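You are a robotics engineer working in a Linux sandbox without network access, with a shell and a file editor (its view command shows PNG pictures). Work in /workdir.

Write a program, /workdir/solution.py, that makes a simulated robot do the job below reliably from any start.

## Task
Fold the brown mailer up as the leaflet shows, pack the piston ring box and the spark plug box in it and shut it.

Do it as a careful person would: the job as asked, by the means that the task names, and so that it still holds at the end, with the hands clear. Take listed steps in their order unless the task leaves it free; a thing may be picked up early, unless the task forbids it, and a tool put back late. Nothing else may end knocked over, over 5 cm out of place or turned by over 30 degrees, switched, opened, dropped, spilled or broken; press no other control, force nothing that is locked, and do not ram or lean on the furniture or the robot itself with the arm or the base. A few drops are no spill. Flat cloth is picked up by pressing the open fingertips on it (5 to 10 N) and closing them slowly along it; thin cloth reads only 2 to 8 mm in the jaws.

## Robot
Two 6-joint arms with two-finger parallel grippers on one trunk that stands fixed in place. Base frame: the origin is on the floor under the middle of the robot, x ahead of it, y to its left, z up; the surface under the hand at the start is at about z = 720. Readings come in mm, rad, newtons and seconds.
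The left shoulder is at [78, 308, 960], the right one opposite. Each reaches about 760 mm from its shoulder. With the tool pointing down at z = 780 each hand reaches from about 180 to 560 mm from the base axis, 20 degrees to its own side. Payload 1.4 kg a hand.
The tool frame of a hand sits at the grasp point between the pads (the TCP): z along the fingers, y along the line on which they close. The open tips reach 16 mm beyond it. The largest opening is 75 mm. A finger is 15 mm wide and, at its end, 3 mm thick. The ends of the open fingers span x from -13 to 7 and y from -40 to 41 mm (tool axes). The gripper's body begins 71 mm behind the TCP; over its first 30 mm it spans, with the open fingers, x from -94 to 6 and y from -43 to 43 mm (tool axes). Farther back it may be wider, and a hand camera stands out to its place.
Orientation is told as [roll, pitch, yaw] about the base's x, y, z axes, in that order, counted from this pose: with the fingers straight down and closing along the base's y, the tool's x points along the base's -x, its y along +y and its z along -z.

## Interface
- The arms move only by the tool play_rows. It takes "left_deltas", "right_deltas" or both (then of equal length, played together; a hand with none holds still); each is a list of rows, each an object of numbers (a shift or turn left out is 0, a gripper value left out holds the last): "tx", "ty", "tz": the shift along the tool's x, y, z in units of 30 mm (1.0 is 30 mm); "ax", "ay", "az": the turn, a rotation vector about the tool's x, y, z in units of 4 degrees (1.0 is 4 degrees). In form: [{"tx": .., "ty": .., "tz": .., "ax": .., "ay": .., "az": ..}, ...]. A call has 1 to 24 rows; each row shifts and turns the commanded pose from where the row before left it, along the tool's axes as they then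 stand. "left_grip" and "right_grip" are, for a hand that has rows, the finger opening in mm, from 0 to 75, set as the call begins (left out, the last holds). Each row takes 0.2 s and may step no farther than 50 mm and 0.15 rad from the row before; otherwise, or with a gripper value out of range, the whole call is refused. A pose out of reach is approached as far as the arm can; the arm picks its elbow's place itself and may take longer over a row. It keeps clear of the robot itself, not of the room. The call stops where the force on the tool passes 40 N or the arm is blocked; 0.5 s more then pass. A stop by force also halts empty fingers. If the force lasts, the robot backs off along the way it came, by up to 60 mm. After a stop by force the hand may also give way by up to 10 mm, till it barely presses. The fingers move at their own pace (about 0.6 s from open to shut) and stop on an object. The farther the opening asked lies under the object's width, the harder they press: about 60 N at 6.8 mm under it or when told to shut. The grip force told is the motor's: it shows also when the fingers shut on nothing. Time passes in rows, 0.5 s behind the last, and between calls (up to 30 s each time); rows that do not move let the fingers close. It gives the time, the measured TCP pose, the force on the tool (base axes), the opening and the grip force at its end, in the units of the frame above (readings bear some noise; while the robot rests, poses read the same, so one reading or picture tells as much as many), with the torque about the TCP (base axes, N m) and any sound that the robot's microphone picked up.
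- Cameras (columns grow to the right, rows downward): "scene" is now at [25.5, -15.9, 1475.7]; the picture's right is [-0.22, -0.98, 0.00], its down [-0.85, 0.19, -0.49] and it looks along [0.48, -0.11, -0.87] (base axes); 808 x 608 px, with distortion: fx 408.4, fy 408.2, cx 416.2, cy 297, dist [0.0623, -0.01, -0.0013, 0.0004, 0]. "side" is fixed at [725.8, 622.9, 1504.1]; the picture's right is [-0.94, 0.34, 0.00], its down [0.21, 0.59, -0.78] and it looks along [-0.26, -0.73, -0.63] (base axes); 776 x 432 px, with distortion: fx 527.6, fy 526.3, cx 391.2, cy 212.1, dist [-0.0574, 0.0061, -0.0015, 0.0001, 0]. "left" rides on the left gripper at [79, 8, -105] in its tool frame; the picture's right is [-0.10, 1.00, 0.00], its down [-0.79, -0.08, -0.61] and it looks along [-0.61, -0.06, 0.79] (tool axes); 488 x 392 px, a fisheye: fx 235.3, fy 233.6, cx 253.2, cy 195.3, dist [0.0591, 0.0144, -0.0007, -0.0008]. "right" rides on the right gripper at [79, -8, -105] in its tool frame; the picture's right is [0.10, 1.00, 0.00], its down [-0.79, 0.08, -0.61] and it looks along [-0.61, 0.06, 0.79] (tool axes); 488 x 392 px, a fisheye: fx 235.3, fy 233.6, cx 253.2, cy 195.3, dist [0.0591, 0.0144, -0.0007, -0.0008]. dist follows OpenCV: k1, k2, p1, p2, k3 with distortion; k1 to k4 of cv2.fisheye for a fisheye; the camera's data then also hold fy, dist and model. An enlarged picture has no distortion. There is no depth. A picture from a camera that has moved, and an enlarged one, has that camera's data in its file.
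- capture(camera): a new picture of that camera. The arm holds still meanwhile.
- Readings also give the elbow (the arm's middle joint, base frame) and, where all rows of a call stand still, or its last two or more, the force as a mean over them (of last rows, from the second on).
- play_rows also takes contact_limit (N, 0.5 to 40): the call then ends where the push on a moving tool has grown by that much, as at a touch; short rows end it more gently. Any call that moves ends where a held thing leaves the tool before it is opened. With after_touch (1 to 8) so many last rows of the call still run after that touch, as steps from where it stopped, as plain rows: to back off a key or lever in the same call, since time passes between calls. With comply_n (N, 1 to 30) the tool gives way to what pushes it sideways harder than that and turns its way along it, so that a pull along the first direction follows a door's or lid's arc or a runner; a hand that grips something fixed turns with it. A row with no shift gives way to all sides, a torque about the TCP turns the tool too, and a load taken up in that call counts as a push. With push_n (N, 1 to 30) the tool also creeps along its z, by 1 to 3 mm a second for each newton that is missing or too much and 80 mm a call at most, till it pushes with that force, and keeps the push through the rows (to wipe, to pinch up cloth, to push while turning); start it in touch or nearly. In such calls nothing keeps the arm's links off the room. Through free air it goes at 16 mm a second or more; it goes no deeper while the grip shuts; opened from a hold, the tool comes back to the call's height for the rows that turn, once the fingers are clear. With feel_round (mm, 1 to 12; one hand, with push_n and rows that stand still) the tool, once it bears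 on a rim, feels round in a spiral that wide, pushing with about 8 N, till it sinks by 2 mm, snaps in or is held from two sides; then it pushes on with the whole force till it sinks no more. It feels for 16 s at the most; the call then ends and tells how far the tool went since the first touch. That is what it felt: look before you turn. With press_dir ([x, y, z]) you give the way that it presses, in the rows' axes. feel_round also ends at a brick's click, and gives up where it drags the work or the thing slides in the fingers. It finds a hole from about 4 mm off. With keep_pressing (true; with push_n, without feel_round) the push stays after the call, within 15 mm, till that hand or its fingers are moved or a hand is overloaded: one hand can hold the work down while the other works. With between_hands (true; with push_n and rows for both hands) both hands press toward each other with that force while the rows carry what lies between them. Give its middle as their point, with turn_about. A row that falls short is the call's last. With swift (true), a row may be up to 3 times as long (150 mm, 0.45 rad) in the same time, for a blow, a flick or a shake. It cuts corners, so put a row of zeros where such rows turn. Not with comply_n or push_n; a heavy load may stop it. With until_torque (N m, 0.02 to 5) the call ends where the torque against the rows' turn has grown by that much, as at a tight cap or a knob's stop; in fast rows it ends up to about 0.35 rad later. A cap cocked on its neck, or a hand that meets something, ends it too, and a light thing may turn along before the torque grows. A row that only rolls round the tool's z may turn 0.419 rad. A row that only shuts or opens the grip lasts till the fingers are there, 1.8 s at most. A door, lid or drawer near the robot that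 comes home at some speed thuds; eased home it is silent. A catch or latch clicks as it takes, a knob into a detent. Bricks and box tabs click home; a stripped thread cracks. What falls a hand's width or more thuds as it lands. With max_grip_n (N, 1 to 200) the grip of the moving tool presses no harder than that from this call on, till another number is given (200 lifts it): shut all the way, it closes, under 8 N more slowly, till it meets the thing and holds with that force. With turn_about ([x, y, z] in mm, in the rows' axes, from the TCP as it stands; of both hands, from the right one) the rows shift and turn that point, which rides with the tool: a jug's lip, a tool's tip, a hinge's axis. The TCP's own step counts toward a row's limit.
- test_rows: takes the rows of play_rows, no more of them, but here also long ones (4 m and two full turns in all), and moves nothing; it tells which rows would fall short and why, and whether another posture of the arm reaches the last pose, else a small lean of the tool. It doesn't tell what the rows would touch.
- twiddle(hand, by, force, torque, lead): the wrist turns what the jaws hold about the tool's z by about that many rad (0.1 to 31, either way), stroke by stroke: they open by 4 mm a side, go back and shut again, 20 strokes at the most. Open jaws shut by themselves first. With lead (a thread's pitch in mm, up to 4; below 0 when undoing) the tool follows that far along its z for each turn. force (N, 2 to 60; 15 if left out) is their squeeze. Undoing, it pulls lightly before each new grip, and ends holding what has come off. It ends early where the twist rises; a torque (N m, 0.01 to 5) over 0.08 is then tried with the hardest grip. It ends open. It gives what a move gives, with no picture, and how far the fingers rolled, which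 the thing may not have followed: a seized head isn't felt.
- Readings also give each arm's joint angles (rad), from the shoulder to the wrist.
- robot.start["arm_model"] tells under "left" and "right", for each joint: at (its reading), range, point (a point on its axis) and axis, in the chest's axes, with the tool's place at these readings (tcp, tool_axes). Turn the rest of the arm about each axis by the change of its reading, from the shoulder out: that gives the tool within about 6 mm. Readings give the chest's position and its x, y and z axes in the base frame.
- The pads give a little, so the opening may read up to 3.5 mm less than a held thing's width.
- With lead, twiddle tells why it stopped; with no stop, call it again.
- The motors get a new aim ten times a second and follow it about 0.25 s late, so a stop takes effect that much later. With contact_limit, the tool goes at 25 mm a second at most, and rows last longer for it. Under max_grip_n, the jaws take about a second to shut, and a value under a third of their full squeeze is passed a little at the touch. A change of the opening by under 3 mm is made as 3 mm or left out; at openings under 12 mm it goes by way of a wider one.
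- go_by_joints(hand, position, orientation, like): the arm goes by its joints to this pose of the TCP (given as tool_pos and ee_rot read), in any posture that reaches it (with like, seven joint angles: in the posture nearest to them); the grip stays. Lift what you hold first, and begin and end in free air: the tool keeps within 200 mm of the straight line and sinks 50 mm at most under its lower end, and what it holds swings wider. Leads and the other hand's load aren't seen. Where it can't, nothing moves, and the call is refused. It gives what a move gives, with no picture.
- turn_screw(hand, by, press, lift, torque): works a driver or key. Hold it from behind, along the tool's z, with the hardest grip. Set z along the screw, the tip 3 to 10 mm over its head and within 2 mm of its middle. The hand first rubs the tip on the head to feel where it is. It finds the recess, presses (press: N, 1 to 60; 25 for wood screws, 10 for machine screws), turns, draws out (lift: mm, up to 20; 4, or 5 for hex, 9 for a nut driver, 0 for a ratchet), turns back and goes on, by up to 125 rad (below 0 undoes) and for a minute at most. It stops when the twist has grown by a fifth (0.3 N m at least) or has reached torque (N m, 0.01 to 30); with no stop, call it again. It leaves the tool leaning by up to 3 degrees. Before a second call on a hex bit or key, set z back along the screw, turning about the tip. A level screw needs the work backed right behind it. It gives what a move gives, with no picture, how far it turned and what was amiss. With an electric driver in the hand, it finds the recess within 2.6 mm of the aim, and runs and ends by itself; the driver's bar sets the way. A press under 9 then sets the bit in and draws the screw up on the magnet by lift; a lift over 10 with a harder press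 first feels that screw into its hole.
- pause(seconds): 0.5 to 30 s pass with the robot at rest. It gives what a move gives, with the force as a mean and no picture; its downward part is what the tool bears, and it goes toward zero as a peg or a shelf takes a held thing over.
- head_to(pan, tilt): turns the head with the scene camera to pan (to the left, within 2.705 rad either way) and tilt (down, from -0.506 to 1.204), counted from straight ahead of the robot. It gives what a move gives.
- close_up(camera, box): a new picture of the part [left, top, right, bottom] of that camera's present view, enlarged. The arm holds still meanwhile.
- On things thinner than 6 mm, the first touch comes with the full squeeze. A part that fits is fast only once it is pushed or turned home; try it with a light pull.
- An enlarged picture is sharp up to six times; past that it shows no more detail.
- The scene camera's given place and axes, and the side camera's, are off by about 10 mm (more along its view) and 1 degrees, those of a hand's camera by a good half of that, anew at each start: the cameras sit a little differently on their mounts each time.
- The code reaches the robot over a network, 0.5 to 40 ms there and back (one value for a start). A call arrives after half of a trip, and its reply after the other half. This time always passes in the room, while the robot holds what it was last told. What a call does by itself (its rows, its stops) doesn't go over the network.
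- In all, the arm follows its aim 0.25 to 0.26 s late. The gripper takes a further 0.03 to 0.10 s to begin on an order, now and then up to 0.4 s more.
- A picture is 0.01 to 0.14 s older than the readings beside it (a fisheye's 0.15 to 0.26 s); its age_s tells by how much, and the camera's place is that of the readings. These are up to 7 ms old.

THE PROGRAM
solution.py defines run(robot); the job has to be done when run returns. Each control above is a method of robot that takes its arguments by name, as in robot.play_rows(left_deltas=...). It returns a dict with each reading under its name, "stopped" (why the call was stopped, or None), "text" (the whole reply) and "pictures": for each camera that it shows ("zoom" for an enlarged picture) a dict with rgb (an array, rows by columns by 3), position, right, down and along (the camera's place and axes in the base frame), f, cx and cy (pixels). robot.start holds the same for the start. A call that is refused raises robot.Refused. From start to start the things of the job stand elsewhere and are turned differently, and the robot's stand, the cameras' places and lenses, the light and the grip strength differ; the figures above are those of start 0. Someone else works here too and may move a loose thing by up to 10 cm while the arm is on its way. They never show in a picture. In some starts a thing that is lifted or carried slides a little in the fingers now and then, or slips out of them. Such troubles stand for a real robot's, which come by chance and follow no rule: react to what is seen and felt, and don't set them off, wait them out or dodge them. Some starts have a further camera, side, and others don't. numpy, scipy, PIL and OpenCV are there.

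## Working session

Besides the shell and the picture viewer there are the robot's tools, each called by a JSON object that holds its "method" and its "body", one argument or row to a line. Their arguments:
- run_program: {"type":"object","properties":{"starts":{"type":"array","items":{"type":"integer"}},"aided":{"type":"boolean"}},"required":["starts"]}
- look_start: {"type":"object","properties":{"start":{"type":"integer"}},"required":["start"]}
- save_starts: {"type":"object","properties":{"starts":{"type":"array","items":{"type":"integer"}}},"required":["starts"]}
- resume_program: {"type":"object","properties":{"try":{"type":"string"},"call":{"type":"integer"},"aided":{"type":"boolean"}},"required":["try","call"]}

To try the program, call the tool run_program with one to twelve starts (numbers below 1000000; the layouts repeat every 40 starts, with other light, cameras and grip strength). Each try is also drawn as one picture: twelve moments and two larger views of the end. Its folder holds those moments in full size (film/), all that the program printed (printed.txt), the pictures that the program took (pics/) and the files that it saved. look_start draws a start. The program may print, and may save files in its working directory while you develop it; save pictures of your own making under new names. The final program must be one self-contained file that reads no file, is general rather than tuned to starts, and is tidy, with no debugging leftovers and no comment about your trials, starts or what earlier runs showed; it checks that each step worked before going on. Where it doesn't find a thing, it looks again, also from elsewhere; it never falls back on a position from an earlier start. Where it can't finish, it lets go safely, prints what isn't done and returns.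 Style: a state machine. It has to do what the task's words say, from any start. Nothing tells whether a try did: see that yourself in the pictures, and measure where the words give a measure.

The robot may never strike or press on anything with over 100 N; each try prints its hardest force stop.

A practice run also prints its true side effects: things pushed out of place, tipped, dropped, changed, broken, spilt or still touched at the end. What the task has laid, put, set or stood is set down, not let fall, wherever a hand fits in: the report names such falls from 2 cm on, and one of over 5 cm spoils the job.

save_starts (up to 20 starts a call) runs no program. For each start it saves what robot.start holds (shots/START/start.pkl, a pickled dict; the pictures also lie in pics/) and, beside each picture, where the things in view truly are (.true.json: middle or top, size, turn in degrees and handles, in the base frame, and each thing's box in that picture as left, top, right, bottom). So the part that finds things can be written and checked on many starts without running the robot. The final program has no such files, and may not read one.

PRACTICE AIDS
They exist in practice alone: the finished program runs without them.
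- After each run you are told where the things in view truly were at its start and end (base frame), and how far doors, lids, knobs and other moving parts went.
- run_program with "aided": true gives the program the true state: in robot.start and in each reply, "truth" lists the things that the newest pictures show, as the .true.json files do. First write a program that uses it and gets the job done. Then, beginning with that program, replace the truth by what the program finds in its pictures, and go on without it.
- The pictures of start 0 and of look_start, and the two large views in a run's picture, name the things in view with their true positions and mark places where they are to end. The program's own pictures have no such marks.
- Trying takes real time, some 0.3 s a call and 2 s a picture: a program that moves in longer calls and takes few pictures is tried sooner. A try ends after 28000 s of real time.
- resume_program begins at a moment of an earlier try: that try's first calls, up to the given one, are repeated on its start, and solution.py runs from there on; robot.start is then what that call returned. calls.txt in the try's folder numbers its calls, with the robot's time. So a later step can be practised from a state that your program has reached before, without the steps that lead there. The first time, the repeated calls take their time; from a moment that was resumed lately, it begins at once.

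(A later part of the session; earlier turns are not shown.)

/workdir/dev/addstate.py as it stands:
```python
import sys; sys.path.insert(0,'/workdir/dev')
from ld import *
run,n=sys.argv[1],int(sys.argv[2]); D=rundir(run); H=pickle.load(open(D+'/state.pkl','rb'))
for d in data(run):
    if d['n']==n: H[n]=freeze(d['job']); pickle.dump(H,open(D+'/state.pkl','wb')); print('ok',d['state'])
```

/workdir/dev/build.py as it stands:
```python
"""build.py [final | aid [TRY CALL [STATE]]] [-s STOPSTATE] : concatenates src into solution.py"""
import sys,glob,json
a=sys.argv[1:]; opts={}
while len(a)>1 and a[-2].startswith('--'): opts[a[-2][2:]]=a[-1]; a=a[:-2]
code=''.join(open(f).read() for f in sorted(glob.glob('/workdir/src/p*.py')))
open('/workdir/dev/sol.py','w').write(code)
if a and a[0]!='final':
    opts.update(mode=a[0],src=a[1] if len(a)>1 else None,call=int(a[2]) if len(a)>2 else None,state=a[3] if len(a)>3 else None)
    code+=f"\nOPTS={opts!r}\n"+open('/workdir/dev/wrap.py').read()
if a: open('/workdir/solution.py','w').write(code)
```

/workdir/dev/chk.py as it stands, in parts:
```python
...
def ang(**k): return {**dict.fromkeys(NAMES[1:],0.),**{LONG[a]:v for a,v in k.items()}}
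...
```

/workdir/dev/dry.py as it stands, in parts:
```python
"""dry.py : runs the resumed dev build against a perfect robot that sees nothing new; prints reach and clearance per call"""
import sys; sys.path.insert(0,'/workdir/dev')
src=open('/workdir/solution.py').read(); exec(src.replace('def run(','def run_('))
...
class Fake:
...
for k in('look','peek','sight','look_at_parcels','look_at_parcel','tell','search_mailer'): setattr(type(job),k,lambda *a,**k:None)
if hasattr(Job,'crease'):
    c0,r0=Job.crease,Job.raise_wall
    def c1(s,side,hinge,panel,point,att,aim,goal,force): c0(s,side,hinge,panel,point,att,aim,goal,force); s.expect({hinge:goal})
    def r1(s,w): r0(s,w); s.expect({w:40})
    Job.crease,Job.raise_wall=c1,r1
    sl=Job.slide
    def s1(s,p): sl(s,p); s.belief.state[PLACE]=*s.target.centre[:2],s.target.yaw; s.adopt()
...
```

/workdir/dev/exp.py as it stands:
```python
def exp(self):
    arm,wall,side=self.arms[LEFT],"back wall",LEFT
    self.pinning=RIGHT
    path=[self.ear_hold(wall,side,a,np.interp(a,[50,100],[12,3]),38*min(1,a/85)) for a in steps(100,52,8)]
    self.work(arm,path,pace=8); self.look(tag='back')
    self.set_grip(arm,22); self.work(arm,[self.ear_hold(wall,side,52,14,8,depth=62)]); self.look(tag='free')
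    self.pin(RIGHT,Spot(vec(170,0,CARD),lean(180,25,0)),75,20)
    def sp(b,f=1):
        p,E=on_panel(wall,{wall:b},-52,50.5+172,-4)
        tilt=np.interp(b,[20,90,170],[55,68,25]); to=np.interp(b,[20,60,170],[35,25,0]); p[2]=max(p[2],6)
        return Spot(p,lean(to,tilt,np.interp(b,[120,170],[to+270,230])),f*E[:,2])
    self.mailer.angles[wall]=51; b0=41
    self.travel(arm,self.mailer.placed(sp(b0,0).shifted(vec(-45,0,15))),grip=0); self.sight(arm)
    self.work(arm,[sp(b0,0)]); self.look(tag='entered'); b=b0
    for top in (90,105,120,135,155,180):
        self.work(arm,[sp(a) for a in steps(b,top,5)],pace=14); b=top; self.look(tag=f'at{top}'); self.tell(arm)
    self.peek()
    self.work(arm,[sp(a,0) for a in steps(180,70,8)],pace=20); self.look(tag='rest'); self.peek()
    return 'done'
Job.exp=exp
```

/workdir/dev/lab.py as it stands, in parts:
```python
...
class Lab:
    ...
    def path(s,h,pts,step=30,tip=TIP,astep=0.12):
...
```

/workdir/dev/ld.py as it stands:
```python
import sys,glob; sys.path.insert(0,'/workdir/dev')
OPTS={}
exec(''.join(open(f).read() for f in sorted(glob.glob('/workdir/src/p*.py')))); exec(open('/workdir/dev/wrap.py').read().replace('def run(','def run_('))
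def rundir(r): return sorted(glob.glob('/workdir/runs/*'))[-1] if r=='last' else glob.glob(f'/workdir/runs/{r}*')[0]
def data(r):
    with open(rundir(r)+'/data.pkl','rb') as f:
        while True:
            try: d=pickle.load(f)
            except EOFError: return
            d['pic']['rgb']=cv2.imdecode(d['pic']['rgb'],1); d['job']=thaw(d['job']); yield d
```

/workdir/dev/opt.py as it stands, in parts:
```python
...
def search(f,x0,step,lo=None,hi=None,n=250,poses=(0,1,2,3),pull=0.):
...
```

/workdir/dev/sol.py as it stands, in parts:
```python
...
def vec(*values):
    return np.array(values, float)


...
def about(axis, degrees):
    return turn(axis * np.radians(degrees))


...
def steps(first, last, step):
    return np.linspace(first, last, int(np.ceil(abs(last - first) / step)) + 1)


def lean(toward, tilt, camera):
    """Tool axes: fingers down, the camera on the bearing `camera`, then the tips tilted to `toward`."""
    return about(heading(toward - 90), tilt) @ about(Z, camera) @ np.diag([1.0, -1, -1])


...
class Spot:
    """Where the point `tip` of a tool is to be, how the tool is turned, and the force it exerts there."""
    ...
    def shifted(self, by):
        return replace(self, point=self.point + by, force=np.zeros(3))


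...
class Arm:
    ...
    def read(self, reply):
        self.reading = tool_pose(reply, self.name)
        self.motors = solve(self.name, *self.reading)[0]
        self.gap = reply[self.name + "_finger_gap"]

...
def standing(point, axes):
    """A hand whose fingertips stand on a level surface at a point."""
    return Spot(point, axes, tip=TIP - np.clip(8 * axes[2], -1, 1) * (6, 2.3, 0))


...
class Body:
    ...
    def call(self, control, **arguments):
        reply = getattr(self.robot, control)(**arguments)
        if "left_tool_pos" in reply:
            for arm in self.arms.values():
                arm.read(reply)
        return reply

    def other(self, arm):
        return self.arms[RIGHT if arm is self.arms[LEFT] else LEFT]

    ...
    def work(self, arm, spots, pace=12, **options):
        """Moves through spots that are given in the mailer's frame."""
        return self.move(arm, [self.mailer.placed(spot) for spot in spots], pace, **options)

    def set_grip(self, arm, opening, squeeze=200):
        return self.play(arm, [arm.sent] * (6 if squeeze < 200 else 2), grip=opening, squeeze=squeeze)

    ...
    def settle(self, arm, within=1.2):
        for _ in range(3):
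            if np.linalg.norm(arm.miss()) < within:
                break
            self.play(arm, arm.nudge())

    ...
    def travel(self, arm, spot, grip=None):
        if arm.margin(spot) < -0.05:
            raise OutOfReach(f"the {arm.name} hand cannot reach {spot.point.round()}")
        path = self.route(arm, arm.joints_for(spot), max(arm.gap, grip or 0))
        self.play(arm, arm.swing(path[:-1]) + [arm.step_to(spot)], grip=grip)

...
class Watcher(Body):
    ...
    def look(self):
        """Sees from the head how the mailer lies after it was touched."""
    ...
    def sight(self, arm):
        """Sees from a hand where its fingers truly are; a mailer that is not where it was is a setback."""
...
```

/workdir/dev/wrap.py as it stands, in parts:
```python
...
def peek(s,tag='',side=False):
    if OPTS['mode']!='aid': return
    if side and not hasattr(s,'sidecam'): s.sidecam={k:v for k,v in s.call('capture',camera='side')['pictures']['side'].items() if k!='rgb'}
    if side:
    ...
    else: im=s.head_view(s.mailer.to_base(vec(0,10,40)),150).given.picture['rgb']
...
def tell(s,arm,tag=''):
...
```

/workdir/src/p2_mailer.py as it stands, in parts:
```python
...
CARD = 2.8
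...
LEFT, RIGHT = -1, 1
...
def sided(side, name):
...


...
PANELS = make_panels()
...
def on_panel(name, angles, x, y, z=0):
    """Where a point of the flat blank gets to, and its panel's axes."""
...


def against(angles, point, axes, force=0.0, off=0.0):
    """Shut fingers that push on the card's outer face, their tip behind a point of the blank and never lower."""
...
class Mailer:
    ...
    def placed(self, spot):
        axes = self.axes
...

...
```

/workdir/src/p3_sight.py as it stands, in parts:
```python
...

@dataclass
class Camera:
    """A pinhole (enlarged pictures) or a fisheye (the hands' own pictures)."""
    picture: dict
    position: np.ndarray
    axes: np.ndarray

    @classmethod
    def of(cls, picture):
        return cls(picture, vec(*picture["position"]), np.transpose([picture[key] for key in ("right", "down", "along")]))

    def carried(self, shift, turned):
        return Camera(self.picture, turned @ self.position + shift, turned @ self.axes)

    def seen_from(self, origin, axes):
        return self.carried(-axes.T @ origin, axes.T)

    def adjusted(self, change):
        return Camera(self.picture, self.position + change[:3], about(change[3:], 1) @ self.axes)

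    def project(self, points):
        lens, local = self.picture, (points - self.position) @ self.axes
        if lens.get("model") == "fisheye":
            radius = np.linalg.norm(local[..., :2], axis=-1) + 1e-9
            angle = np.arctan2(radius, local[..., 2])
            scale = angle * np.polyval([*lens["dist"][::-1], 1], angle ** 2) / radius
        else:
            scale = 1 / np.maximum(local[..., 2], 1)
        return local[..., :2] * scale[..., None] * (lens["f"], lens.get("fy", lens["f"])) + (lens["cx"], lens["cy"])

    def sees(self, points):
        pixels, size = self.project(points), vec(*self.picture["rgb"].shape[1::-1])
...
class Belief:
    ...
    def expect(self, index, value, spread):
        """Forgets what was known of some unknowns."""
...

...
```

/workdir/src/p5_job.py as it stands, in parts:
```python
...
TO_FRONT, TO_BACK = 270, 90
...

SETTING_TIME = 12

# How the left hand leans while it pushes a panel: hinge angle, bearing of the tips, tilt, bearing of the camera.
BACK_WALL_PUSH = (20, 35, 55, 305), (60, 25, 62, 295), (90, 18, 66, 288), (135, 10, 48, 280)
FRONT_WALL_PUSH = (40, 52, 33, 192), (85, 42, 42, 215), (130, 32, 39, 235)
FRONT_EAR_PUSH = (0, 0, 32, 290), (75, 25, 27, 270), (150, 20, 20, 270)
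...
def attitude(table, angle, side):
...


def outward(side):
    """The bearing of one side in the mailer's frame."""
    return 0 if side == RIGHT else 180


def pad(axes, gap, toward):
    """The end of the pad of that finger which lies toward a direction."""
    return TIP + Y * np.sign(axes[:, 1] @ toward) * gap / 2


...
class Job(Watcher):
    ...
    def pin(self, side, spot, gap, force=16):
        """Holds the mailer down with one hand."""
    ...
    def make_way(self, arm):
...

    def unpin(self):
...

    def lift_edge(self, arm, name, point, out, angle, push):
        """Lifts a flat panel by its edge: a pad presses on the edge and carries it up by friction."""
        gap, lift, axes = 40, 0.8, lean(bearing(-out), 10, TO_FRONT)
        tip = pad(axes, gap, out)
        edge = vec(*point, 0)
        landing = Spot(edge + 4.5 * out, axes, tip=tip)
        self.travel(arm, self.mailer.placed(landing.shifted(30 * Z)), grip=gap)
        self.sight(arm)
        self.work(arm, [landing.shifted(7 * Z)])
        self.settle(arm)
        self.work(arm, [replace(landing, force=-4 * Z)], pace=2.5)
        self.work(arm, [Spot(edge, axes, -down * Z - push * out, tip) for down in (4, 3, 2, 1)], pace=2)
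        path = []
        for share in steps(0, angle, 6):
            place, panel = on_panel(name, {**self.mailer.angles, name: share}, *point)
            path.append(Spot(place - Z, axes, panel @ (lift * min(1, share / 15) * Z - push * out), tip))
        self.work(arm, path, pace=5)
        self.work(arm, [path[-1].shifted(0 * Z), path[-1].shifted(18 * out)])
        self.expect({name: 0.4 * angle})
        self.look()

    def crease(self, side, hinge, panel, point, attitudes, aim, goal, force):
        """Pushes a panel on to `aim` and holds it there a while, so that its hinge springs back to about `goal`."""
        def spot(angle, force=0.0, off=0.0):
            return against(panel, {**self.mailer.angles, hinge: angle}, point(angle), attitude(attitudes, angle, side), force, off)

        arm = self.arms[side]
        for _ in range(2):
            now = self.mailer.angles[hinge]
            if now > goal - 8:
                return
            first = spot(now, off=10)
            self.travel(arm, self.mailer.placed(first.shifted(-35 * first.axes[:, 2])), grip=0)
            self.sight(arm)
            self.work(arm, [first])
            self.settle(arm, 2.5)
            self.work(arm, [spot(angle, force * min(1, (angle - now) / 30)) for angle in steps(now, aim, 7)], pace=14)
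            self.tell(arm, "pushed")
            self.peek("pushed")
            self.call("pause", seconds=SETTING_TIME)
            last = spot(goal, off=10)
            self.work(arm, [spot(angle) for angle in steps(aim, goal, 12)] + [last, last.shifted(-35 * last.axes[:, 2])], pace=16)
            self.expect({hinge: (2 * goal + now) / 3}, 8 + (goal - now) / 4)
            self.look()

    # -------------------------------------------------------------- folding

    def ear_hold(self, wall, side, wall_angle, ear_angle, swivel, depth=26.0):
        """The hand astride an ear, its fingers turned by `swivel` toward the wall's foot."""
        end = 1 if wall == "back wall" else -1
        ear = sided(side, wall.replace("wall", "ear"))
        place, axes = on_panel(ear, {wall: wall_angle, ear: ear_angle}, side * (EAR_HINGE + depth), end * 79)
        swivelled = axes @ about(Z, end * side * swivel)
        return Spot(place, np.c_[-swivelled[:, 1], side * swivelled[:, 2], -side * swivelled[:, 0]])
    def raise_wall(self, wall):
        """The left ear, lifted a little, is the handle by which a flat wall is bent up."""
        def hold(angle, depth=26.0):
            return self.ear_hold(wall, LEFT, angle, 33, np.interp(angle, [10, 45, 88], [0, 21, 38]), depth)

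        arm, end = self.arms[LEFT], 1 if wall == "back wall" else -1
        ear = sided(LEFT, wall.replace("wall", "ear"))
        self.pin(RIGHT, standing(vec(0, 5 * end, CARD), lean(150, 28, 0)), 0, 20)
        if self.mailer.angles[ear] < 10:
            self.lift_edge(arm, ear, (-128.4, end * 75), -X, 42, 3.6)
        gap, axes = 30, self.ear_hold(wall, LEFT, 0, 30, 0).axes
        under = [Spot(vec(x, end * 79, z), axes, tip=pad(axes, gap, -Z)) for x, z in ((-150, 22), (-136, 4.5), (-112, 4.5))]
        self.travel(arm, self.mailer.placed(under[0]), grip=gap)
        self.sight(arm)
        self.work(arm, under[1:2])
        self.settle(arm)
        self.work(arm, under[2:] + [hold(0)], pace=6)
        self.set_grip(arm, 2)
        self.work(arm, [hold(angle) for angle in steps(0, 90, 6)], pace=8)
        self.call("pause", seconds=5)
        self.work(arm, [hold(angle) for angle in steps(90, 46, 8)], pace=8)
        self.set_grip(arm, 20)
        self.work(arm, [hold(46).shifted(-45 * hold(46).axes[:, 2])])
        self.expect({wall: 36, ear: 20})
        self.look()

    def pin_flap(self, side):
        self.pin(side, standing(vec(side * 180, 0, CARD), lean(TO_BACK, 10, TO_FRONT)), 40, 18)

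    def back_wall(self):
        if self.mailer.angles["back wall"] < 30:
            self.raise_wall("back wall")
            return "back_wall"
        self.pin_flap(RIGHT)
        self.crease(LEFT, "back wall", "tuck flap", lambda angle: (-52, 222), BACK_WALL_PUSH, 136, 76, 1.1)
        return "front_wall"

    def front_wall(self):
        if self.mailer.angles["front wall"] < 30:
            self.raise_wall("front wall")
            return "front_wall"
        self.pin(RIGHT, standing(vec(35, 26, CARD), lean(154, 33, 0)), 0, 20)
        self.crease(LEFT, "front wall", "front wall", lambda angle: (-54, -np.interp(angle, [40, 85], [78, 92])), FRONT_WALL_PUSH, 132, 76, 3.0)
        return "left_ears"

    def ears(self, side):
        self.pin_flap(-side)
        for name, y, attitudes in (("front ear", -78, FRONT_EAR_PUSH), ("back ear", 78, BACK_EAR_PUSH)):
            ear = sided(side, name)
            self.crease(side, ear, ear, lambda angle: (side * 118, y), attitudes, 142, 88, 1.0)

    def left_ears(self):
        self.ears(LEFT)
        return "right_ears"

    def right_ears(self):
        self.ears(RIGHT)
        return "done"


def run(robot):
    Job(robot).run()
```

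```bash
cd /workdir && python3 - <<'E'
p='src/p5_job.py'; s=open(p).read()
s=s.replace('''BACK_WALL_PUSH = (20, 35, 55, 305), (60, 25, 62, 295), (90, 18, 66, 288), (135, 10, 48, 280)
FRONT_WALL_PUSH = (40, 52, 33, 192), (85, 42, 42, 215), (130, 32, 39, 235)''','''BACK_WALL_PUSH = (20, 35, 55, 305), (60, 25, 62, 295), (90, 18, 66, 288), (135, 10, 48, 280), (152, 10, 35, 275)
FRONT_WALL_PUSH = (40, 52, 31, 199), (85, 34, 43, 217), (120, 31, 39, 234), (152, 48, 33, 238)''')
s=s.replace('''    def crease(self, side, hinge, panel, point, attitudes, aim, goal, force):
        """Pushes a panel on to `aim` and holds it there a while, so that its hinge springs back to about `goal`."""
        def spot(angle, force=0.0, off=0.0):
            return against(panel, {**self.mailer.angles, hinge: angle}, point(angle), attitude(attitudes, angle, side), force, off)
''','''    def crease(self, side, hinge, point, attitudes, aim, goal, moment):
        """Pushes a panel on to `aim` and holds it there a while, so that its hinge springs back to about `goal`."""
        def spot(angle, effort=0.0, off=0.0):
            lever = np.linalg.norm(np.cross(vec(*point(angle), 0) - PANELS[hinge].pivot, PANELS[hinge].axis))
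            return against({**self.mailer.angles, hinge: angle}, point(angle), attitude(attitudes, angle, side),
                           effort * moment / lever, off)
''')
s=s.replace("spot(angle, force * min(1, (angle - now) / 30))","spot(angle, min(1, (angle - now) / 30))")
s=s.replace('''self.pin(side, standing(vec(side * 180, 0, CARD), lean(TO_BACK, 10, TO_FRONT)), 40, 18)''','''if self.pinning != side or self.arms[side].gap < 60:
            self.pin(side, standing(vec(side * 190, 0, CARD), lean(outward(-side), 28, outward(side))), 66, 18)''')
s=s.replace('''self.crease(LEFT, "back wall", "tuck flap", lambda angle: (-52, 222), BACK_WALL_PUSH, 136, 76, 1.1)''','''self.crease(LEFT, "back wall", lambda angle: (-52, np.interp(angle, [105, 135, 152], [222, 145, 120])),
                    BACK_WALL_PUSH, 152, 90, 190)''')
s=s.replace('''        self.pin(RIGHT, standing(vec(35, 26, CARD), lean(154, 33, 0)), 0, 20)
        self.crease(LEFT, "front wall", "front wall", lambda angle: (-54, -np.interp(angle, [40, 85], [78, 92])), FRONT_WALL_PUSH, 132, 76, 3.0)''','''        self.pin_flap(RIGHT)
        self.crease(LEFT, "front wall", lambda angle: (20, -np.interp(angle, [40, 85], [78, 94])), FRONT_WALL_PUSH, 152, 90, 135)''')
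s=s.replace("self.crease(side, ear, ear, lambda angle: (side * 118, y), attitudes, 142, 88, 1.0)","self.crease(side, ear, lambda angle: (side * 118, y), attitudes, 145, 85, 36)")
open(p,'w').write(s)
p='dev/dry.py'; s=open(p).read()
s=s.replace("def c1(s,side,hinge,panel,point,att,aim,goal,force): c0(s,side,hinge,panel,point,att,aim,goal,force)","def c1(s,side,hinge,point,att,aim,goal,force): c0(s,side,hinge,point,att,aim,goal,force)")
open(p,'w').write(s)
E
echo "" > dev/exp.py; export OMP_NUM_THREADS=1; python3 dev/build.py aid 048 153 back_wall && python3 dev/dry.py
```

```text
== back_wall
== front_wall
== left_ears
== right_ears
dry ok 55 calls 1.8 s
```

{"method": "resume_program", "body": {
  "try": "048_start5",
  "call": 153,
  "aided": true
}}

```text
start 5: the program ran to its end; ended at 501 s after 76 calls; force stops 0; side effects: spares mailer left inner is still touched; picture: runs/050_start5/film.png
truly, at the start (base frame, mm): brown mailer middle [341.0, -71.0, 721.0], turned -121.0 degrees; piston ring box middle [530.0, 145.0, 728.0], turned -90.0 degrees; brown mailer inside top [344.0, -73.0, 723.0], turned -121.0 degrees; spark plug box middle [362.0, 154.0, 730.0], turned 167.0 degrees; brown mailer right back ear middle [353.0, -201.0, 721.0], turned to 0.0 degrees (shut 90.0, open 0.0); brown mailer right lid wing middle [426.0, -236.0, 721.0], turned to 0.0 degrees (shut 90.0, open 0.0); brown mailer back wall middle [409.0, -113.0, 721.0], turned to -0.0 degrees (shut 90.0, open 0.0); brown mailer lid middle [476.0, -154.0, 721.0], turned to -0.0 degrees (shut 90.0, open 0.0); brown mailer right outer wall middle [280.0, -170.0, 721.0], turned to -0.0 degrees (shut 90.0, open 0.0); brown mailer right wall top middle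 [263.0, -198.0, 721.0], turned to -0.0 degrees (shut 90.0, open 0.0); brown mailer right inner wall middle [247.0, -225.0, 721.0], turned to -0.0 degrees (shut 90.0, open 0.0); brown mailer tuck flap middle [540.0, -193.0, 721.0], turned to -0.0 degrees (shut 90.0, open 0.0); lapping stick middle [350.0, -370.0, 729.0], turned -127.0 degrees; brown mailer left inner wall middle [435.0, 83.0, 721.0], turned to -0.0 degrees (shut 90.0, open 0.0); brown mailer left lid wing middle [526.0, -72.0, 721.0], turned to 0.0 degrees (shut 90.0, open 0.0); brown mailer left back ear middle [462.0, -23.0, 721.0], turned to 0.0 degrees (shut 90.0, open 0.0)
truly, at the end (base frame, mm): brown mailer middle [396.0, 22.0, 722.0], turned -91.0 degrees; piston ring box middle [573.0, 386.0, 728.0], turned 9.0 degrees; brown mailer inside top [400.0, 22.0, 723.0], turned -91.0 degrees; spark plug box middle [625.0, 284.0, 730.0], turned 177.0 degrees; brown mailer left inner wall middle [401.0, 202.0, 721.0], turned to 0.1 degrees (shut 90.0, open 0.0); brown mailer left wall top middle [400.0, 170.0, 721.0], turned to -0.2 degrees (shut 90.0, open 0.0); brown mailer right back ear middle [438.0, -65.0, 756.0], turned to 82.0 degrees (shut 90.0, open 0.0); brown mailer right front ear middle [357.0, -62.0, 754.0], turned to 83.4 degrees (shut 90.0, open 0.0); brown mailer right outer wall middle [393.0, -94.0, 722.0], turned to 0.0 degrees (shut 90.0, open 0.0); brown mailer right wall top middle [393.0, -126.0, 722.0], turned to -0.2 degrees (shut 90.0, open 0.0); brown mailer left outer wall middle [399.0, 137.0, 722.0], turned to -0.0 degrees (shut 90.0, open 0.0); brown mailer right inner wall middle [392.0, -158.0, 722.0], turned to 0.2 degrees (shut 90.0, open 0.0); brown mailer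 right lid wing middle [492.0, -76.0, 818.0], turned to 0.1 degrees (shut 90.0, open 0.0); brown mailer left front ear middle [362.0, 107.0, 754.0], turned to 84.1 degrees (shut 90.0, open 0.0); brown mailer left back ear middle [442.0, 105.0, 756.0], turned to 86.1 degrees (shut 90.0, open 0.0); brown mailer front wall middle [338.0, 23.0, 750.0], turned to 74.6 degrees (shut 90.0, open 0.0)
truly, parts that move: brown mailer right back ear turns from 90 (shut) to 0 (open) degrees: 0 at the start, -10.9 to 138.1 on the way, 82 at the end; brown mailer right lid wing turns from 90 (shut) to 0 (open) degrees: 0 at the start, 0 to 0.1 on the way, 0.1 at the end; brown mailer back wall turns from 90 (shut) to 0 (open) degrees: -0 at the start, -0 to 141.4 on the way, 63.2 at the end; brown mailer lid turns from 90 (shut) to 0 (open) degrees: -0 at the start, -0 to 5.1 on the way, 0.7 at the end; brown mailer right outer wall turns from 90 (shut) to 0 (open) degrees: -0 at the start, -0 to 0.4 on the way, 0 at the end; brown mailer right wall top turns from 90 (shut) to 0 (open) degrees: -0 at the start, -0.2 to -0 on the way, -0.2 at the end; brown mailer right inner wall turns from 90 (shut) to 0 (open) degrees: -0 at the start, -0 to 0.2 on the way, 0.2 at the end; brown mailer tuck flap turns from 90 (shut) to 0 (open) degrees: -0 at the start, -0 to 0.2 on the way, 0.2 at the end
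== [153] back_wall
   [160] pin r goal [190.   -0.    2.8] miss [-1.9 -2.1  0.9] F [ 0.2  1.3 21.3] gap 65.7
   [164] pushed l goal [-52.   -8.8  38.5] miss [ -5.7 -16.8 -11.4] F [-1.4  1.9  6.2] gap 0.0
[165] peek pushed box 392,22,1 -91 t0 | F=41 B=139 lid=5 lfe=19 lbe=-4 rbe=-5
[168] LOOK 0.85 box 392,22,1 -91 t0 | B=83 lbe=-2[10]
== [168] front_wall
   [173] pushed l goal [ 20.  -13.5  24.4] miss [-3.7  7.1 -4.3] F [-3.5 -5.7  6.4] gap 0.0
[174] peek pushed box 396,22,1 -92 t0 | F=137 B=83 rfe=-3
[177] LOOK 0.77 box 396,22,1 -92 t0 | F=83 B=83 lfe=1[18]
== [177] left_ears
   [182] pushed l goal [-57.6 -27.8  32.2] miss [1.2 1.3 0.8] F [-1.5 -0.3  0.6] gap 0.0
[183] peek pushed box 396,22,1 -92 t0 | F=77 B=81 lfe=141
[186] LOOK 0.82 box 396,22,1 -92 t0 | F=77 lfe=84
   [192] pushed l goal [-56.8  30.   32.8] miss [ 4.3 -2.5 -0. ] F [-0.8  0.5  0.1] gap 0.0
[193] peek pushed box 396,22,1 -92 t0 | F=77 B=72 lfe=84 lbe=133
[196] LOOK 0.85 box 396,22,1 -92 t0 | F=77 lfe=84 lbe=80
   [200] pushed l goal [-56.5  35.1  35.3] miss [ 1.9 -3.2 -0.1] F [-1.3 -2.1  0.7] gap 0.0
[201] peek pushed box 396,22,1 -92 t0 | F=77 B=66 lfe=84 lbe=144
[204] LOOK 0.86 box 396,22,1 -92 t0 | F=77 lfe=84 lbe=86
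== [204] right_ears
   [211] pin l goal [-190.     0.     2.8] miss [ 0.6 -3.6 -3.5] F [-0.7 -0.7 24.2] gap 65.7
   [217] pushed r goal [ 57.5 -31.6  34.6] miss [-4.9  3.7  2.5] F [2.6 0.2 0.9] gap 0.0
[218] peek pushed box 396,22,1 -91 t0 | F=75 B=66 lfe=84 lbe=86 rfe=140
[221] LOOK 0.86 box 396,22,1 -91 t0 | F=75 lfe=84 lbe=86 rfe=84
   [225] pushed r goal [56.3 39.2 36.6] miss [-4.3  1.7  2.2] F [ 2.6 -1.8  0.1] gap 0.0
[226] peek pushed box 396,22,1 -91 t0 | F=75 B=63 lfe=84 rfe=83 rbe=137
[229] LOOK 0.86 box 396,22,1 -91 t0 | F=75 lfe=84 lbe=86 rfe=83 rbe=82
```

```bash
cd /workdir && python3 - <<'E'
p='src/p5_job.py'; s=open(p).read()
s=s.replace('''def outward(side):''','''def across_side(side, inward, backward):
    """Fingers that close across a side wall, their tips tilted toward the middle and toward the lid."""
    return about(X, backward) @ lean(outward(-side), inward, TO_FRONT)


def side_angles(side, outer, top, inner):
    return {sided(side, "outer wall"): outer, sided(side, "wall top"): top, sided(side, "inner wall"): inner}


def outward(side):''')
s=s.replace('''def pad(axes, gap, toward):''','''def fork_spot(side, angle):
    """The outer finger's pad on the end of a side flap, which sinks into the open hand as it rises."""
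    tilt, backward, depth = (np.interp(angle, (0, 20, 45, 70, 92), values) for values in
                             ((10, 10, 32, 22, 8), (0, 0, 10, 18, 20), (1, 1, 12, 18, 18)))
    axes = across_side(side, tilt, backward)
    place, panel = on_panel(sided(side, "inner wall"), side_angles(side, angle, 0, 0), side * FLAP_END, -26)
    push = np.interp(angle, (0, 20, 45), (2.8, 2.8, 0))
    force = panel @ (np.interp(angle, (0, 12, 90), (0, 0.7, 1.2)) * Z - push * side * X)
    return Spot(place + depth * axes[:, 2], axes, force, pad(axes, 40, side * X))


def roll_spot(side, outer, top, effort=1.0, off=0.0):
    """The inner finger of the open hand behind the inner wall, to push it over the ears."""
    axes = across_side(side, np.interp(outer + top, (50, 90, 135, 180), (42, 26, 12, 0)), 24)
    spot = against(side_angles(side, outer, top, 0), (side * 189, -18), axes, effort * np.interp(top, (0, 25), (1.2, 2.8)), off)
    return replace(spot, tip=pad(axes, ROLL_GAP, -side * X))


def astride_spot(side, x, z, down=0.0):
    return Spot(vec(side * x, -18, z), across_side(side, 0, 24), -down * Z)


def pad(axes, gap, toward):''')
s=s.replace("SETTING_TIME = 12\n","SETTING_TIME = 12\nFLAP_END, ROLL_GAP = 207.8, 52\n")
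open(p,'w').write(s)
E
cd dev; cat > /tmp/s1.py <<'E'
import sys; sys.path.insert(0,'/workdir/dev')
from opt import *
base=dict(F=84,B=84,lfe=88,lbe=88,rfe=88,rbe=88)
def items(side,pin):
    it=[]; k='l' if side<0 else 'r'; T={sided(side,n):0 for n in('outer wall','wall top','inner wall')}
    for a in (0,45,70,92): it.append((ang(**base,**{k+'o':a}),[(side,fork_spot(side,a),40,T),pin]))
    for o,t in ((54,0),(90,0),(90,45),(90,90)): it.append((ang(**base,**{k+'o':o,k+'t':t}),[(side,roll_spot(side,o,t),52,T),pin]))
    T2={**T,sided(side,'front ear'):0,sided(side,'back ear'):0}
    it.append((ang(**base,**{k+'o':90,k+'t':90,k+'i':40}),[(side,astride_spot(side,65,28,4),52,T2),pin]))
    it.append((ang(**base,**{k+'o':90,k+'t':90,k+'i':90}),[(side,astride_spot(side,82,28,4),10,T2),pin]))
    return it
side=int(sys.argv[1])
def mk(x):
    ax=lean(*x[2:5]) if side==RIGHT else lean(180-x[2],x[3],180-x[4])
    return items(side,(-side,replace(standing(vec(side*x[0],x[1],CARD),ax),force=-16*Z),0,{}))
for x0 in ([-40,-15,40,30,250],[-40,-10,10,25,190]):
    search(mk,x0,[6,5,12,4,12],n=90,pull=.1,poses=(0,1,2))
E
export OMP_NUM_THREADS=1; python3 /tmp/s1.py 1 > /tmp/o1 & python3 /tmp/s1.py -1; wait; cat /tmp/o1
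```

```text
[-32, -19, 39, 29, 255] ['16:#0 R p0 rfe 5', '19:#8 p0 arms', '21:#0 R p0 rw 7', '21:#0 R p0 lid 7', '35:#0 R p0 F 12', '36:#7 L p0 lfe 12']
[-46, -24, 10, 30, 193] ['10:#8 p1 arms', '11:#0 R p0 rfe 4', '16:#0 R p0 F 5', '36:#7 L p0 lfe 12', '47:#8 L p0 F 16', '50:#0 R p0 tf 17']
[-33, -16, 41, 30, 254] ['15:#0 L p0 lfe 5', '19:#8 p2 arms', '21:#0 L p0 lw 7', '22:#0 L p0 lid 7', '36:#0 L p0 F 12', '36:#7 R p0 rfe 12']
[-48, -25, 14, 28, 212] ['10:#0 L p0 lfe 3', '12:#8 p2 arms', '13:#0 L p0 tf 4', '22:#0 L p0 F 7', '36:#7 R p0 rfe 12', '43:#0 L p0 lid 14']
```

```bash
cd /workdir && python3 - <<'E'
p='src/p5_job.py'; s=open(p).read()
old=s[s.index("    def lift_edge(self"):s.index("    # -------------------------------------------------------------- folding")]
new='''    def catch_edge(self, arm, spot, out, push):
        """Lands the outer finger beside an edge of the flat card and presses its pad on that edge."""
        landing = spot.shifted(4.5 * out)
        self.travel(arm, self.mailer.placed(landing.shifted(30 * Z)), grip=FORK_GAP)
        self.sight(arm)
        self.work(arm, [landing.shifted(7 * Z)])
        self.settle(arm)
        self.work(arm, [replace(landing, force=-4 * Z)], pace=2.5)
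        self.work(arm, [replace(spot, force=-down * Z - push * out) for down in (4, 3, 2, 1)], pace=2)

    def lift_ear(self, arm, ear, point):
        """Friction carries the ear's edge up with the pad that presses on it."""
        axes, push, path = lean(0, 10, TO_FRONT), 3.6, []
        tip = pad(axes, FORK_GAP, -X)
        self.catch_edge(arm, Spot(vec(*point, 0), axes, tip=tip), -X, push)
        for angle in steps(0, 42, 6):
            place, panel = on_panel(ear, {**self.mailer.angles, ear: angle}, *point)
            path.append(Spot(place - Z, axes, panel @ (0.8 * min(1, angle / 15) * Z + push * X), tip))
        self.work(arm, path, pace=5)
        self.work(arm, [path[-1].shifted(0 * Z), path[-1].shifted(-18 * X)])
        self.expect({ear: 17})
        self.look()

    def push(self, side, hinge, stroke, aim, goal):
        """Pushes a panel on to `aim` and holds it there a while, so that its hinge springs back to about `goal`."""
        def spot(angle, effort=0.0, off=0.0):
            point = stroke.point(angle, side)
            lever = np.linalg.norm(np.cross(vec(*point, 0) - PANELS[hinge].pivot, PANELS[hinge].axis))
            return against({**self.mailer.angles, hinge: angle}, point, stroke.axes(angle, side), effort * stroke.moment / lever, off)

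        arm, now = self.arms[side], self.mailer.angles[hinge]
        first = spot(now, off=10)
        self.travel(arm, self.mailer.placed(first.shifted(-35 * first.axes[:, 2])), grip=0)
        self.sight(arm)
        self.work(arm, [first])
        self.settle(arm, 2.5)
        self.work(arm, [spot(angle, min(1, (angle - now) / 50)) for angle in steps(now, aim, 7)], pace=14)
        self.tell(arm, "pushed")
        self.peek("pushed")
        self.call("pause", seconds=SETTING_TIME)
        last = spot(goal, off=10)
        self.work(arm, [spot(angle) for angle in steps(aim, goal, 12)] + [last, last.shifted(-35 * last.axes[:, 2])], pace=16)
        self.expect({hinge: (2 * goal + now) / 3}, 8 + abs(goal - now) / 4)
        self.look()

    def crease(self, side, hinge, stroke, enough):
        for _ in range(2):
            if self.mailer.angles[hinge] < enough:
                self.push(side, hinge, stroke, 152, 87)

'''
s=s.replace(old,new)
s=s.replace("self.lift_edge(arm, ear, (-128.4, end * 75), -X, 42, 3.6)","self.lift_ear(arm, ear, (-128.4, end * 75))")
s=s.replace("FLAP_END, ROLL_GAP = 207.8, 52","FLAP_END, FORK_GAP, ROLL_GAP = 207.8, 40, 52").replace("pad(axes, 40, side * X)","pad(axes, FORK_GAP, side * X)")
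old=s[s.index("# How the left hand leans"):s.index("def across_side")]
new='''
@dataclass
class Stroke:
    """How the left hand pushes a panel round; the right hand does it mirrored.

    A row gives the hinge's angle, the point of the blank that is touched, and the hand's lean there.
    """
    moment: float
    rows: tuple

    def at(self, angle):
        angles, *columns = np.transpose(self.rows)
        return [np.interp(angle, angles, column) for column in columns]

    def point(self, angle, side):
        return self.at(angle)[:2] * vec(-side, 1)

    def axes(self, angle, side):
        toward, tilt, camera = self.at(angle)[2:]
        return lean(toward, tilt, camera) if side == LEFT else lean(180 - toward, tilt, 180 - camera)


BACK_WALL = Stroke(220, ((20, -52, 222, 35, 55, 305), (60, -52, 222, 25, 62, 295), (100, -52, 222, 17, 64, 287),
                         (135, -52, 145, 10, 48, 280), (152, -52, 120, 10, 35, 275)))
FRONT_WALL = Stroke(160, ((40, 20, -78, 52, 31, 199), (85, 20, -94, 34, 43, 217), (120, 20, -94, 31, 39, 234),
                          (152, 20, -94, 48, 33, 238)))
FRONT_EAR = Stroke(36, ((0, -118, -78, 0, 32, 290), (75, -118, -78, 25, 27, 270), (150, -118, -78, 20, 20, 270)))
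BACK_EAR = Stroke(36, ((0, -118, 78, 22, 50, 255), (75, -118, 78, 38, 42, 280), (150, -118, 78, 82, 35, 260)))


'''
s=s.replace(old,new)
old=s[s.index('        self.crease(LEFT, "back wall"'):s.index('        return "front_wall"\n\n    def front_wall')]
s=s.replace(old,'        self.crease(LEFT, "back wall", BACK_WALL, 77)\n')
old=s[s.index('        self.crease(LEFT, "front wall"'):s.index('        return "left_ears"')]
s=s.replace(old,'        self.crease(LEFT, "front wall", FRONT_WALL, 77)\n')
old=s[s.index('        for name, y, attitudes in (("front ear"'):s.index('    def left_ears')]
s=s.replace(old,'''        self.crease(side, sided(side, "front ear"), FRONT_EAR, 78)
        self.crease(side, sided(side, "back ear"), BACK_EAR, 78)

''')
s=s.replace('''        self.ears(RIGHT)
        return "done"
''','''        self.ears(RIGHT)
        return "square_up"

    def square_up(self):
        self.pin_flap(LEFT)
        self.push(RIGHT, "back wall", BACK_WALL, 97, 84)
        self.push(RIGHT, "front wall", FRONT_WALL, 94, 84)
        return "hold_left"

    def hold(self, side):
        """One hand takes the mailer by a side and presses it on the bench."""
        arm = self.arms[side]
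        self.unpin()
        self.make_way(self.other(arm))
        self.travel(arm, self.mailer.placed(astride_spot(side, 83, 85)), grip=40)
        self.sight(arm)
        self.work(arm, [astride_spot(side, 83, 30)])
        self.settle(arm)
        self.set_grip(arm, 0, squeeze=30)
        self.work(arm, [astride_spot(side, 83, 30, 12)])
        self.tell(arm, "hold")
        self.pinning = side

    def hold_left(self):
        self.hold(LEFT)
        self.peek("hold")
        return "raise_right"

    def raise_side(self, side):
        arm = self.arms[side]
        start = fork_spot(side, 0)
        self.catch_edge(arm, replace(start, point=start.point * (1, 1, 0)), side * X, 2.8)
        self.work(arm, [fork_spot(side, angle) for angle in steps(0, 24, 3)], pace=5)
        self.tell(arm, "lifted")
        self.peek("lifted")
        self.work(arm, [fork_spot(side, angle) for angle in steps(24, 92, 6)], pace=12)
        self.tell(arm, "raised")
        self.peek("raised")
        self.call("pause", seconds=SETTING_TIME)
        last = fork_spot(side, 52)
        self.work(arm, [fork_spot(side, angle).shifted(0 * Z) for angle in steps(92, 52, 8)] + [last.shifted(-45 * last.axes[:, 2])], pace=16)
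        self.expect({sided(side, "outer wall"): 45}, 20)
        self.look()

    def raise_right(self):
        self.raise_side(RIGHT)
        return "roll_right"

    def roll_side(self, side):
        arm = self.arms[side]
        outer, top = (self.mailer.angles[sided(side, name)] for name in ("outer wall", "wall top"))
        first = roll_spot(side, outer, top, 0, 12)
        self.travel(arm, self.mailer.placed(first.shifted(-35 * first.axes[:, 2])), grip=ROLL_GAP)
        self.sight(arm)
        self.work(arm, [first])
        self.settle(arm, 2.5)
        self.work(arm, [roll_spot(side, angle, top) for angle in steps(outer, 91, 8)] + [roll_spot(side, 91, angle) for angle in steps(top, 45, 8)])
        self.tell(arm, "45")
        self.peek("t45")
        self.work(arm, [roll_spot(side, 91, angle) for angle in steps(45, 88, 8)])
        self.settle(arm, 2)
        self.tell(arm, "90")
        self.peek("t90")
        self.work(arm, [astride_spot(side, 65, 52, 3), astride_spot(side, 63, 28, 3)], pace=6)
        self.tell(arm, "astride")
        self.peek("astride")
        for gap in (42, 32, 22, 14):
            self.work(arm, [astride_spot(side, 87.5 - gap / 2, 28, 2)] * 2, grip=gap)
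            self.tell(arm, "closing")
        self.peek("closed")
        self.set_grip(arm, 0, squeeze=30)
        self.tell(arm, "squeezed")
        self.peek("squeezed")

    def roll_right(self):
        self.roll_side(RIGHT)
        return "done"
''')
open(p,'w').write(s)
p='dev/dry.py'; s=open(p).read()
old=s[s.index("if hasattr(Job,'crease')"):s.index("    sl=Job.slide")]
s=s.replace(old,'''if hasattr(Job,'crease'):
    c0,r0=Job.push,Job.raise_wall
    def c1(s,side,hinge,stroke,aim,goal): c0(s,side,hinge,stroke,aim,goal); s.expect({hinge:goal})
    def r1(s,w): r0(s,w); s.expect({w:40})
    Job.push,Job.raise_wall=c1,r1
''')
open(p,'w').write(s)
E
export OMP_NUM_THREADS=1; python3 dev/addstate.py 050 229; python3 dev/build.py aid 050 229 square_up && python3 dev/dry.py
```

```text
ok right_ears
== square_up
== hold_left
== raise_right
== roll_right
dry ok 31 calls 0.9 s
```

{"method": "resume_program", "body": {
  "try": "050_start5",
  "call": 229,
  "aided": true
}}

```text
start 5: the program ran to its end; ended at 608 s after 44 calls; force stops 0; side effects: spares mailer left front ear is still touched; spares mailer flap is still touched; spares mailer left dust is still touched; picture: runs/051_start5/film.png
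truly, at the start (base frame, mm): brown mailer middle [341.0, -71.0, 721.0], turned -121.0 degrees; piston ring box middle [530.0, 145.0, 728.0], turned -90.0 degrees; brown mailer inside top [344.0, -73.0, 723.0], turned -121.0 degrees; spark plug box middle [362.0, 154.0, 730.0], turned 167.0 degrees; brown mailer right back ear middle [353.0, -201.0, 721.0], turned to 0.0 degrees (shut 90.0, open 0.0); brown mailer right lid wing middle [426.0, -236.0, 721.0], turned to 0.0 degrees (shut 90.0, open 0.0); brown mailer back wall middle [409.0, -113.0, 721.0], turned to -0.0 degrees (shut 90.0, open 0.0); brown mailer lid middle [476.0, -154.0, 721.0], turned to -0.0 degrees (shut 90.0, open 0.0); brown mailer right outer wall middle [280.0, -170.0, 721.0], turned to -0.0 degrees (shut 90.0, open 0.0); brown mailer right wall top middle [263.0, -198.0, 721.0], turned to -0.0 degrees (shut 90.0, open 0.0); brown mailer right inner wall middle [247.0, -225.0, 721.0], turned to -0.0 degrees (shut 90.0, open 0.0); brown mailer tuck flap middle [540.0, -193.0, 721.0], turned to -0.0 degrees (shut 90.0, open 0.0); lapping stick middle [350.0, -370.0, 729.0], turned -127.0 degrees; brown mailer left inner wall middle [435.0, 83.0, 721.0], turned to -0.0 degrees (shut 90.0, open 0.0); brown mailer left lid wing middle [526.0, -72.0, 721.0], turned to 0.0 degrees (shut 90.0, open 0.0); brown mailer left back ear middle [462.0, -23.0, 721.0], turned to 0.0 degrees (shut 90.0, open 0.0)
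truly, at the end (base frame, mm): brown mailer middle [397.0, 50.0, 723.0], turned -81.0 degrees; piston ring box middle [573.0, 386.0, 728.0], turned 9.0 degrees; brown mailer inside top [401.0, 51.0, 724.0], turned -81.0 degrees; spark plug box middle [625.0, 284.0, 730.0], turned 177.0 degrees; brown mailer left front ear middle [356.0, 124.0, 749.0], turned to 98.1 degrees (shut 90.0, open 0.0); brown mailer left back ear middle [415.0, 139.0, 752.0], turned to 85.9 degrees (shut 90.0, open 0.0); brown mailer left outer wall middle [378.0, 164.0, 722.0], turned to 0.9 degrees (shut 90.0, open 0.0); brown mailer lid middle [449.0, 60.0, 830.0], turned to 13.9 degrees (shut 90.0, open 0.0); brown mailer back wall middle [450.0, 59.0, 752.0], turned to 82.5 degrees (shut 90.0, open 0.0); brown mailer left wall top middle [373.0, 197.0, 722.0], turned to -0.2 degrees (shut 90.0, open 0.0); brown mailer front wall middle [347.0, 43.0, 752.0], turned to 91.1 degrees (shut 90.0, open 0.0); brown mailer left lid wing middle [436.0, 155.0, 829.0], turned to -7.5 degrees (shut 90.0, open 0.0); brown mailer right lid wing middle [464.0, -35.0, 831.0], turned to 1.3 degrees (shut 90.0, open 0.0); brown mailer left inner wall middle [368.0, 228.0, 722.0], turned to 0.2 degrees (shut 90.0, open 0.0); brown mailer right back ear middle [442.0, -29.0, 754.0], turned to 81.8 degrees (shut 90.0, open 0.0); brown mailer tuck flap middle [436.0, 59.0, 903.0], turned to 10.5 degrees (shut 90.0, open 0.0)
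truly, parts that move: brown mailer right back ear turns from 90 (shut) to 0 (open) degrees: 0 at the start, -10.9 to 138.1 on the way, 81.8 at the end; brown mailer right lid wing turns from 90 (shut) to 0 (open) degrees: 0 at the start, 0 to 1.3 on the way, 1.3 at the end; brown mailer back wall turns from 90 (shut) to 0 (open) degrees: -0 at the start, -0 to 141.4 on the way, 82.5 at the end; brown mailer lid turns from 90 (shut) to 0 (open) degrees: -0 at the start, -0 to 13.9 on the way, 13.9 at the end; brown mailer right outer wall turns from 90 (shut) to 0 (open) degrees: -0 at the start, -0 to 0.4 on the way, 0 at the end; brown mailer right wall top turns from 90 (shut) to 0 (open) degrees: -0 at the start, -0.4 to -0 on the way, -0.4 at the end; brown mailer right inner wall turns from 90 (shut) to 0 (open) degrees: -0 at the start, -0.3 to 0.2 on the way, -0.3 at the end; brown mailer tuck flap turns from 90 (shut) to 0 (open) degrees: -0 at the start, -0 to 10.5 on the way, 10.5 at the end
== [229] square_up
   [233] pushed r goal [ 52.   41.4 173.4] miss [-1.   1.6  3.6] F [1.3 1.9 0.7] gap 0.0
[234] peek pushed box 396,22,1 -91 t0 | B=93 lid=8 lfe=84 lbe=86 rfe=83 rbe=82
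[237] LOOK 0.83 box 396,22,1 -91 t0 | B=83 lfe=84 lbe=86 rfe=83 rbe=82[63]
   [241] pushed r goal [-20.  -54.4  45.3] miss [-0.6  1.7  0.8] F [ 0.7 -1.5  0.3] gap 0.0
[242] peek pushed box 396,22,1 -91 t0 | F=93 B=83 lfe=84 lbe=86 rfe=83 rbe=82
[245] LOOK 0.85 box 396,22,1 -91 t0 | F=83 B=83 lfe=84 lbe=86 rfe=83 rbe=82[63]
== [245] hold_left
   [255] hold l goal [-83. -18.  30.] miss [-3.3 -2.9 -5.2] F [ 0.7  2.8 11.7] gap 2.2
[256] peek hold box 396,20,1 -91 t0 | F=84 B=83 lfe=90 lbe=86 rfe=83
== [256] raise_right
   [265] lifted r goal [196.6 -25.9  48.4] miss [11.4  0.3 -0.6] F [-1.1  1.9 -1.2] gap 40.0
[266] peek lifted box 395,20,1 -92 t0 | F=85 lfe=90 lbe=86 rfe=83 rbe=82
   [267] raised r goal [ 78.9 -19.9 106.7] miss [ 6.2 -0.  -0.3] F [ 2.5 -1.9 -0.3] gap 40.0
[268] peek raised box 394,20,1 -92 t0 | F=85 B=83 lfe=90 lbe=86 rfe=83 rbe=82
[271] LOOK 0.80 box 393,20,1 -92 t0 | F=86 B=83 lfe=89[84] lbe=86 rfe=83
== [271] roll_right
   [273] TEXT right hand out of reach, approached as far as the arm can: row 2 (row 2: the arm would meet the other arm; short by 3.0 mm and 0.0 rad)
setback at roll_right: a row fell short
```

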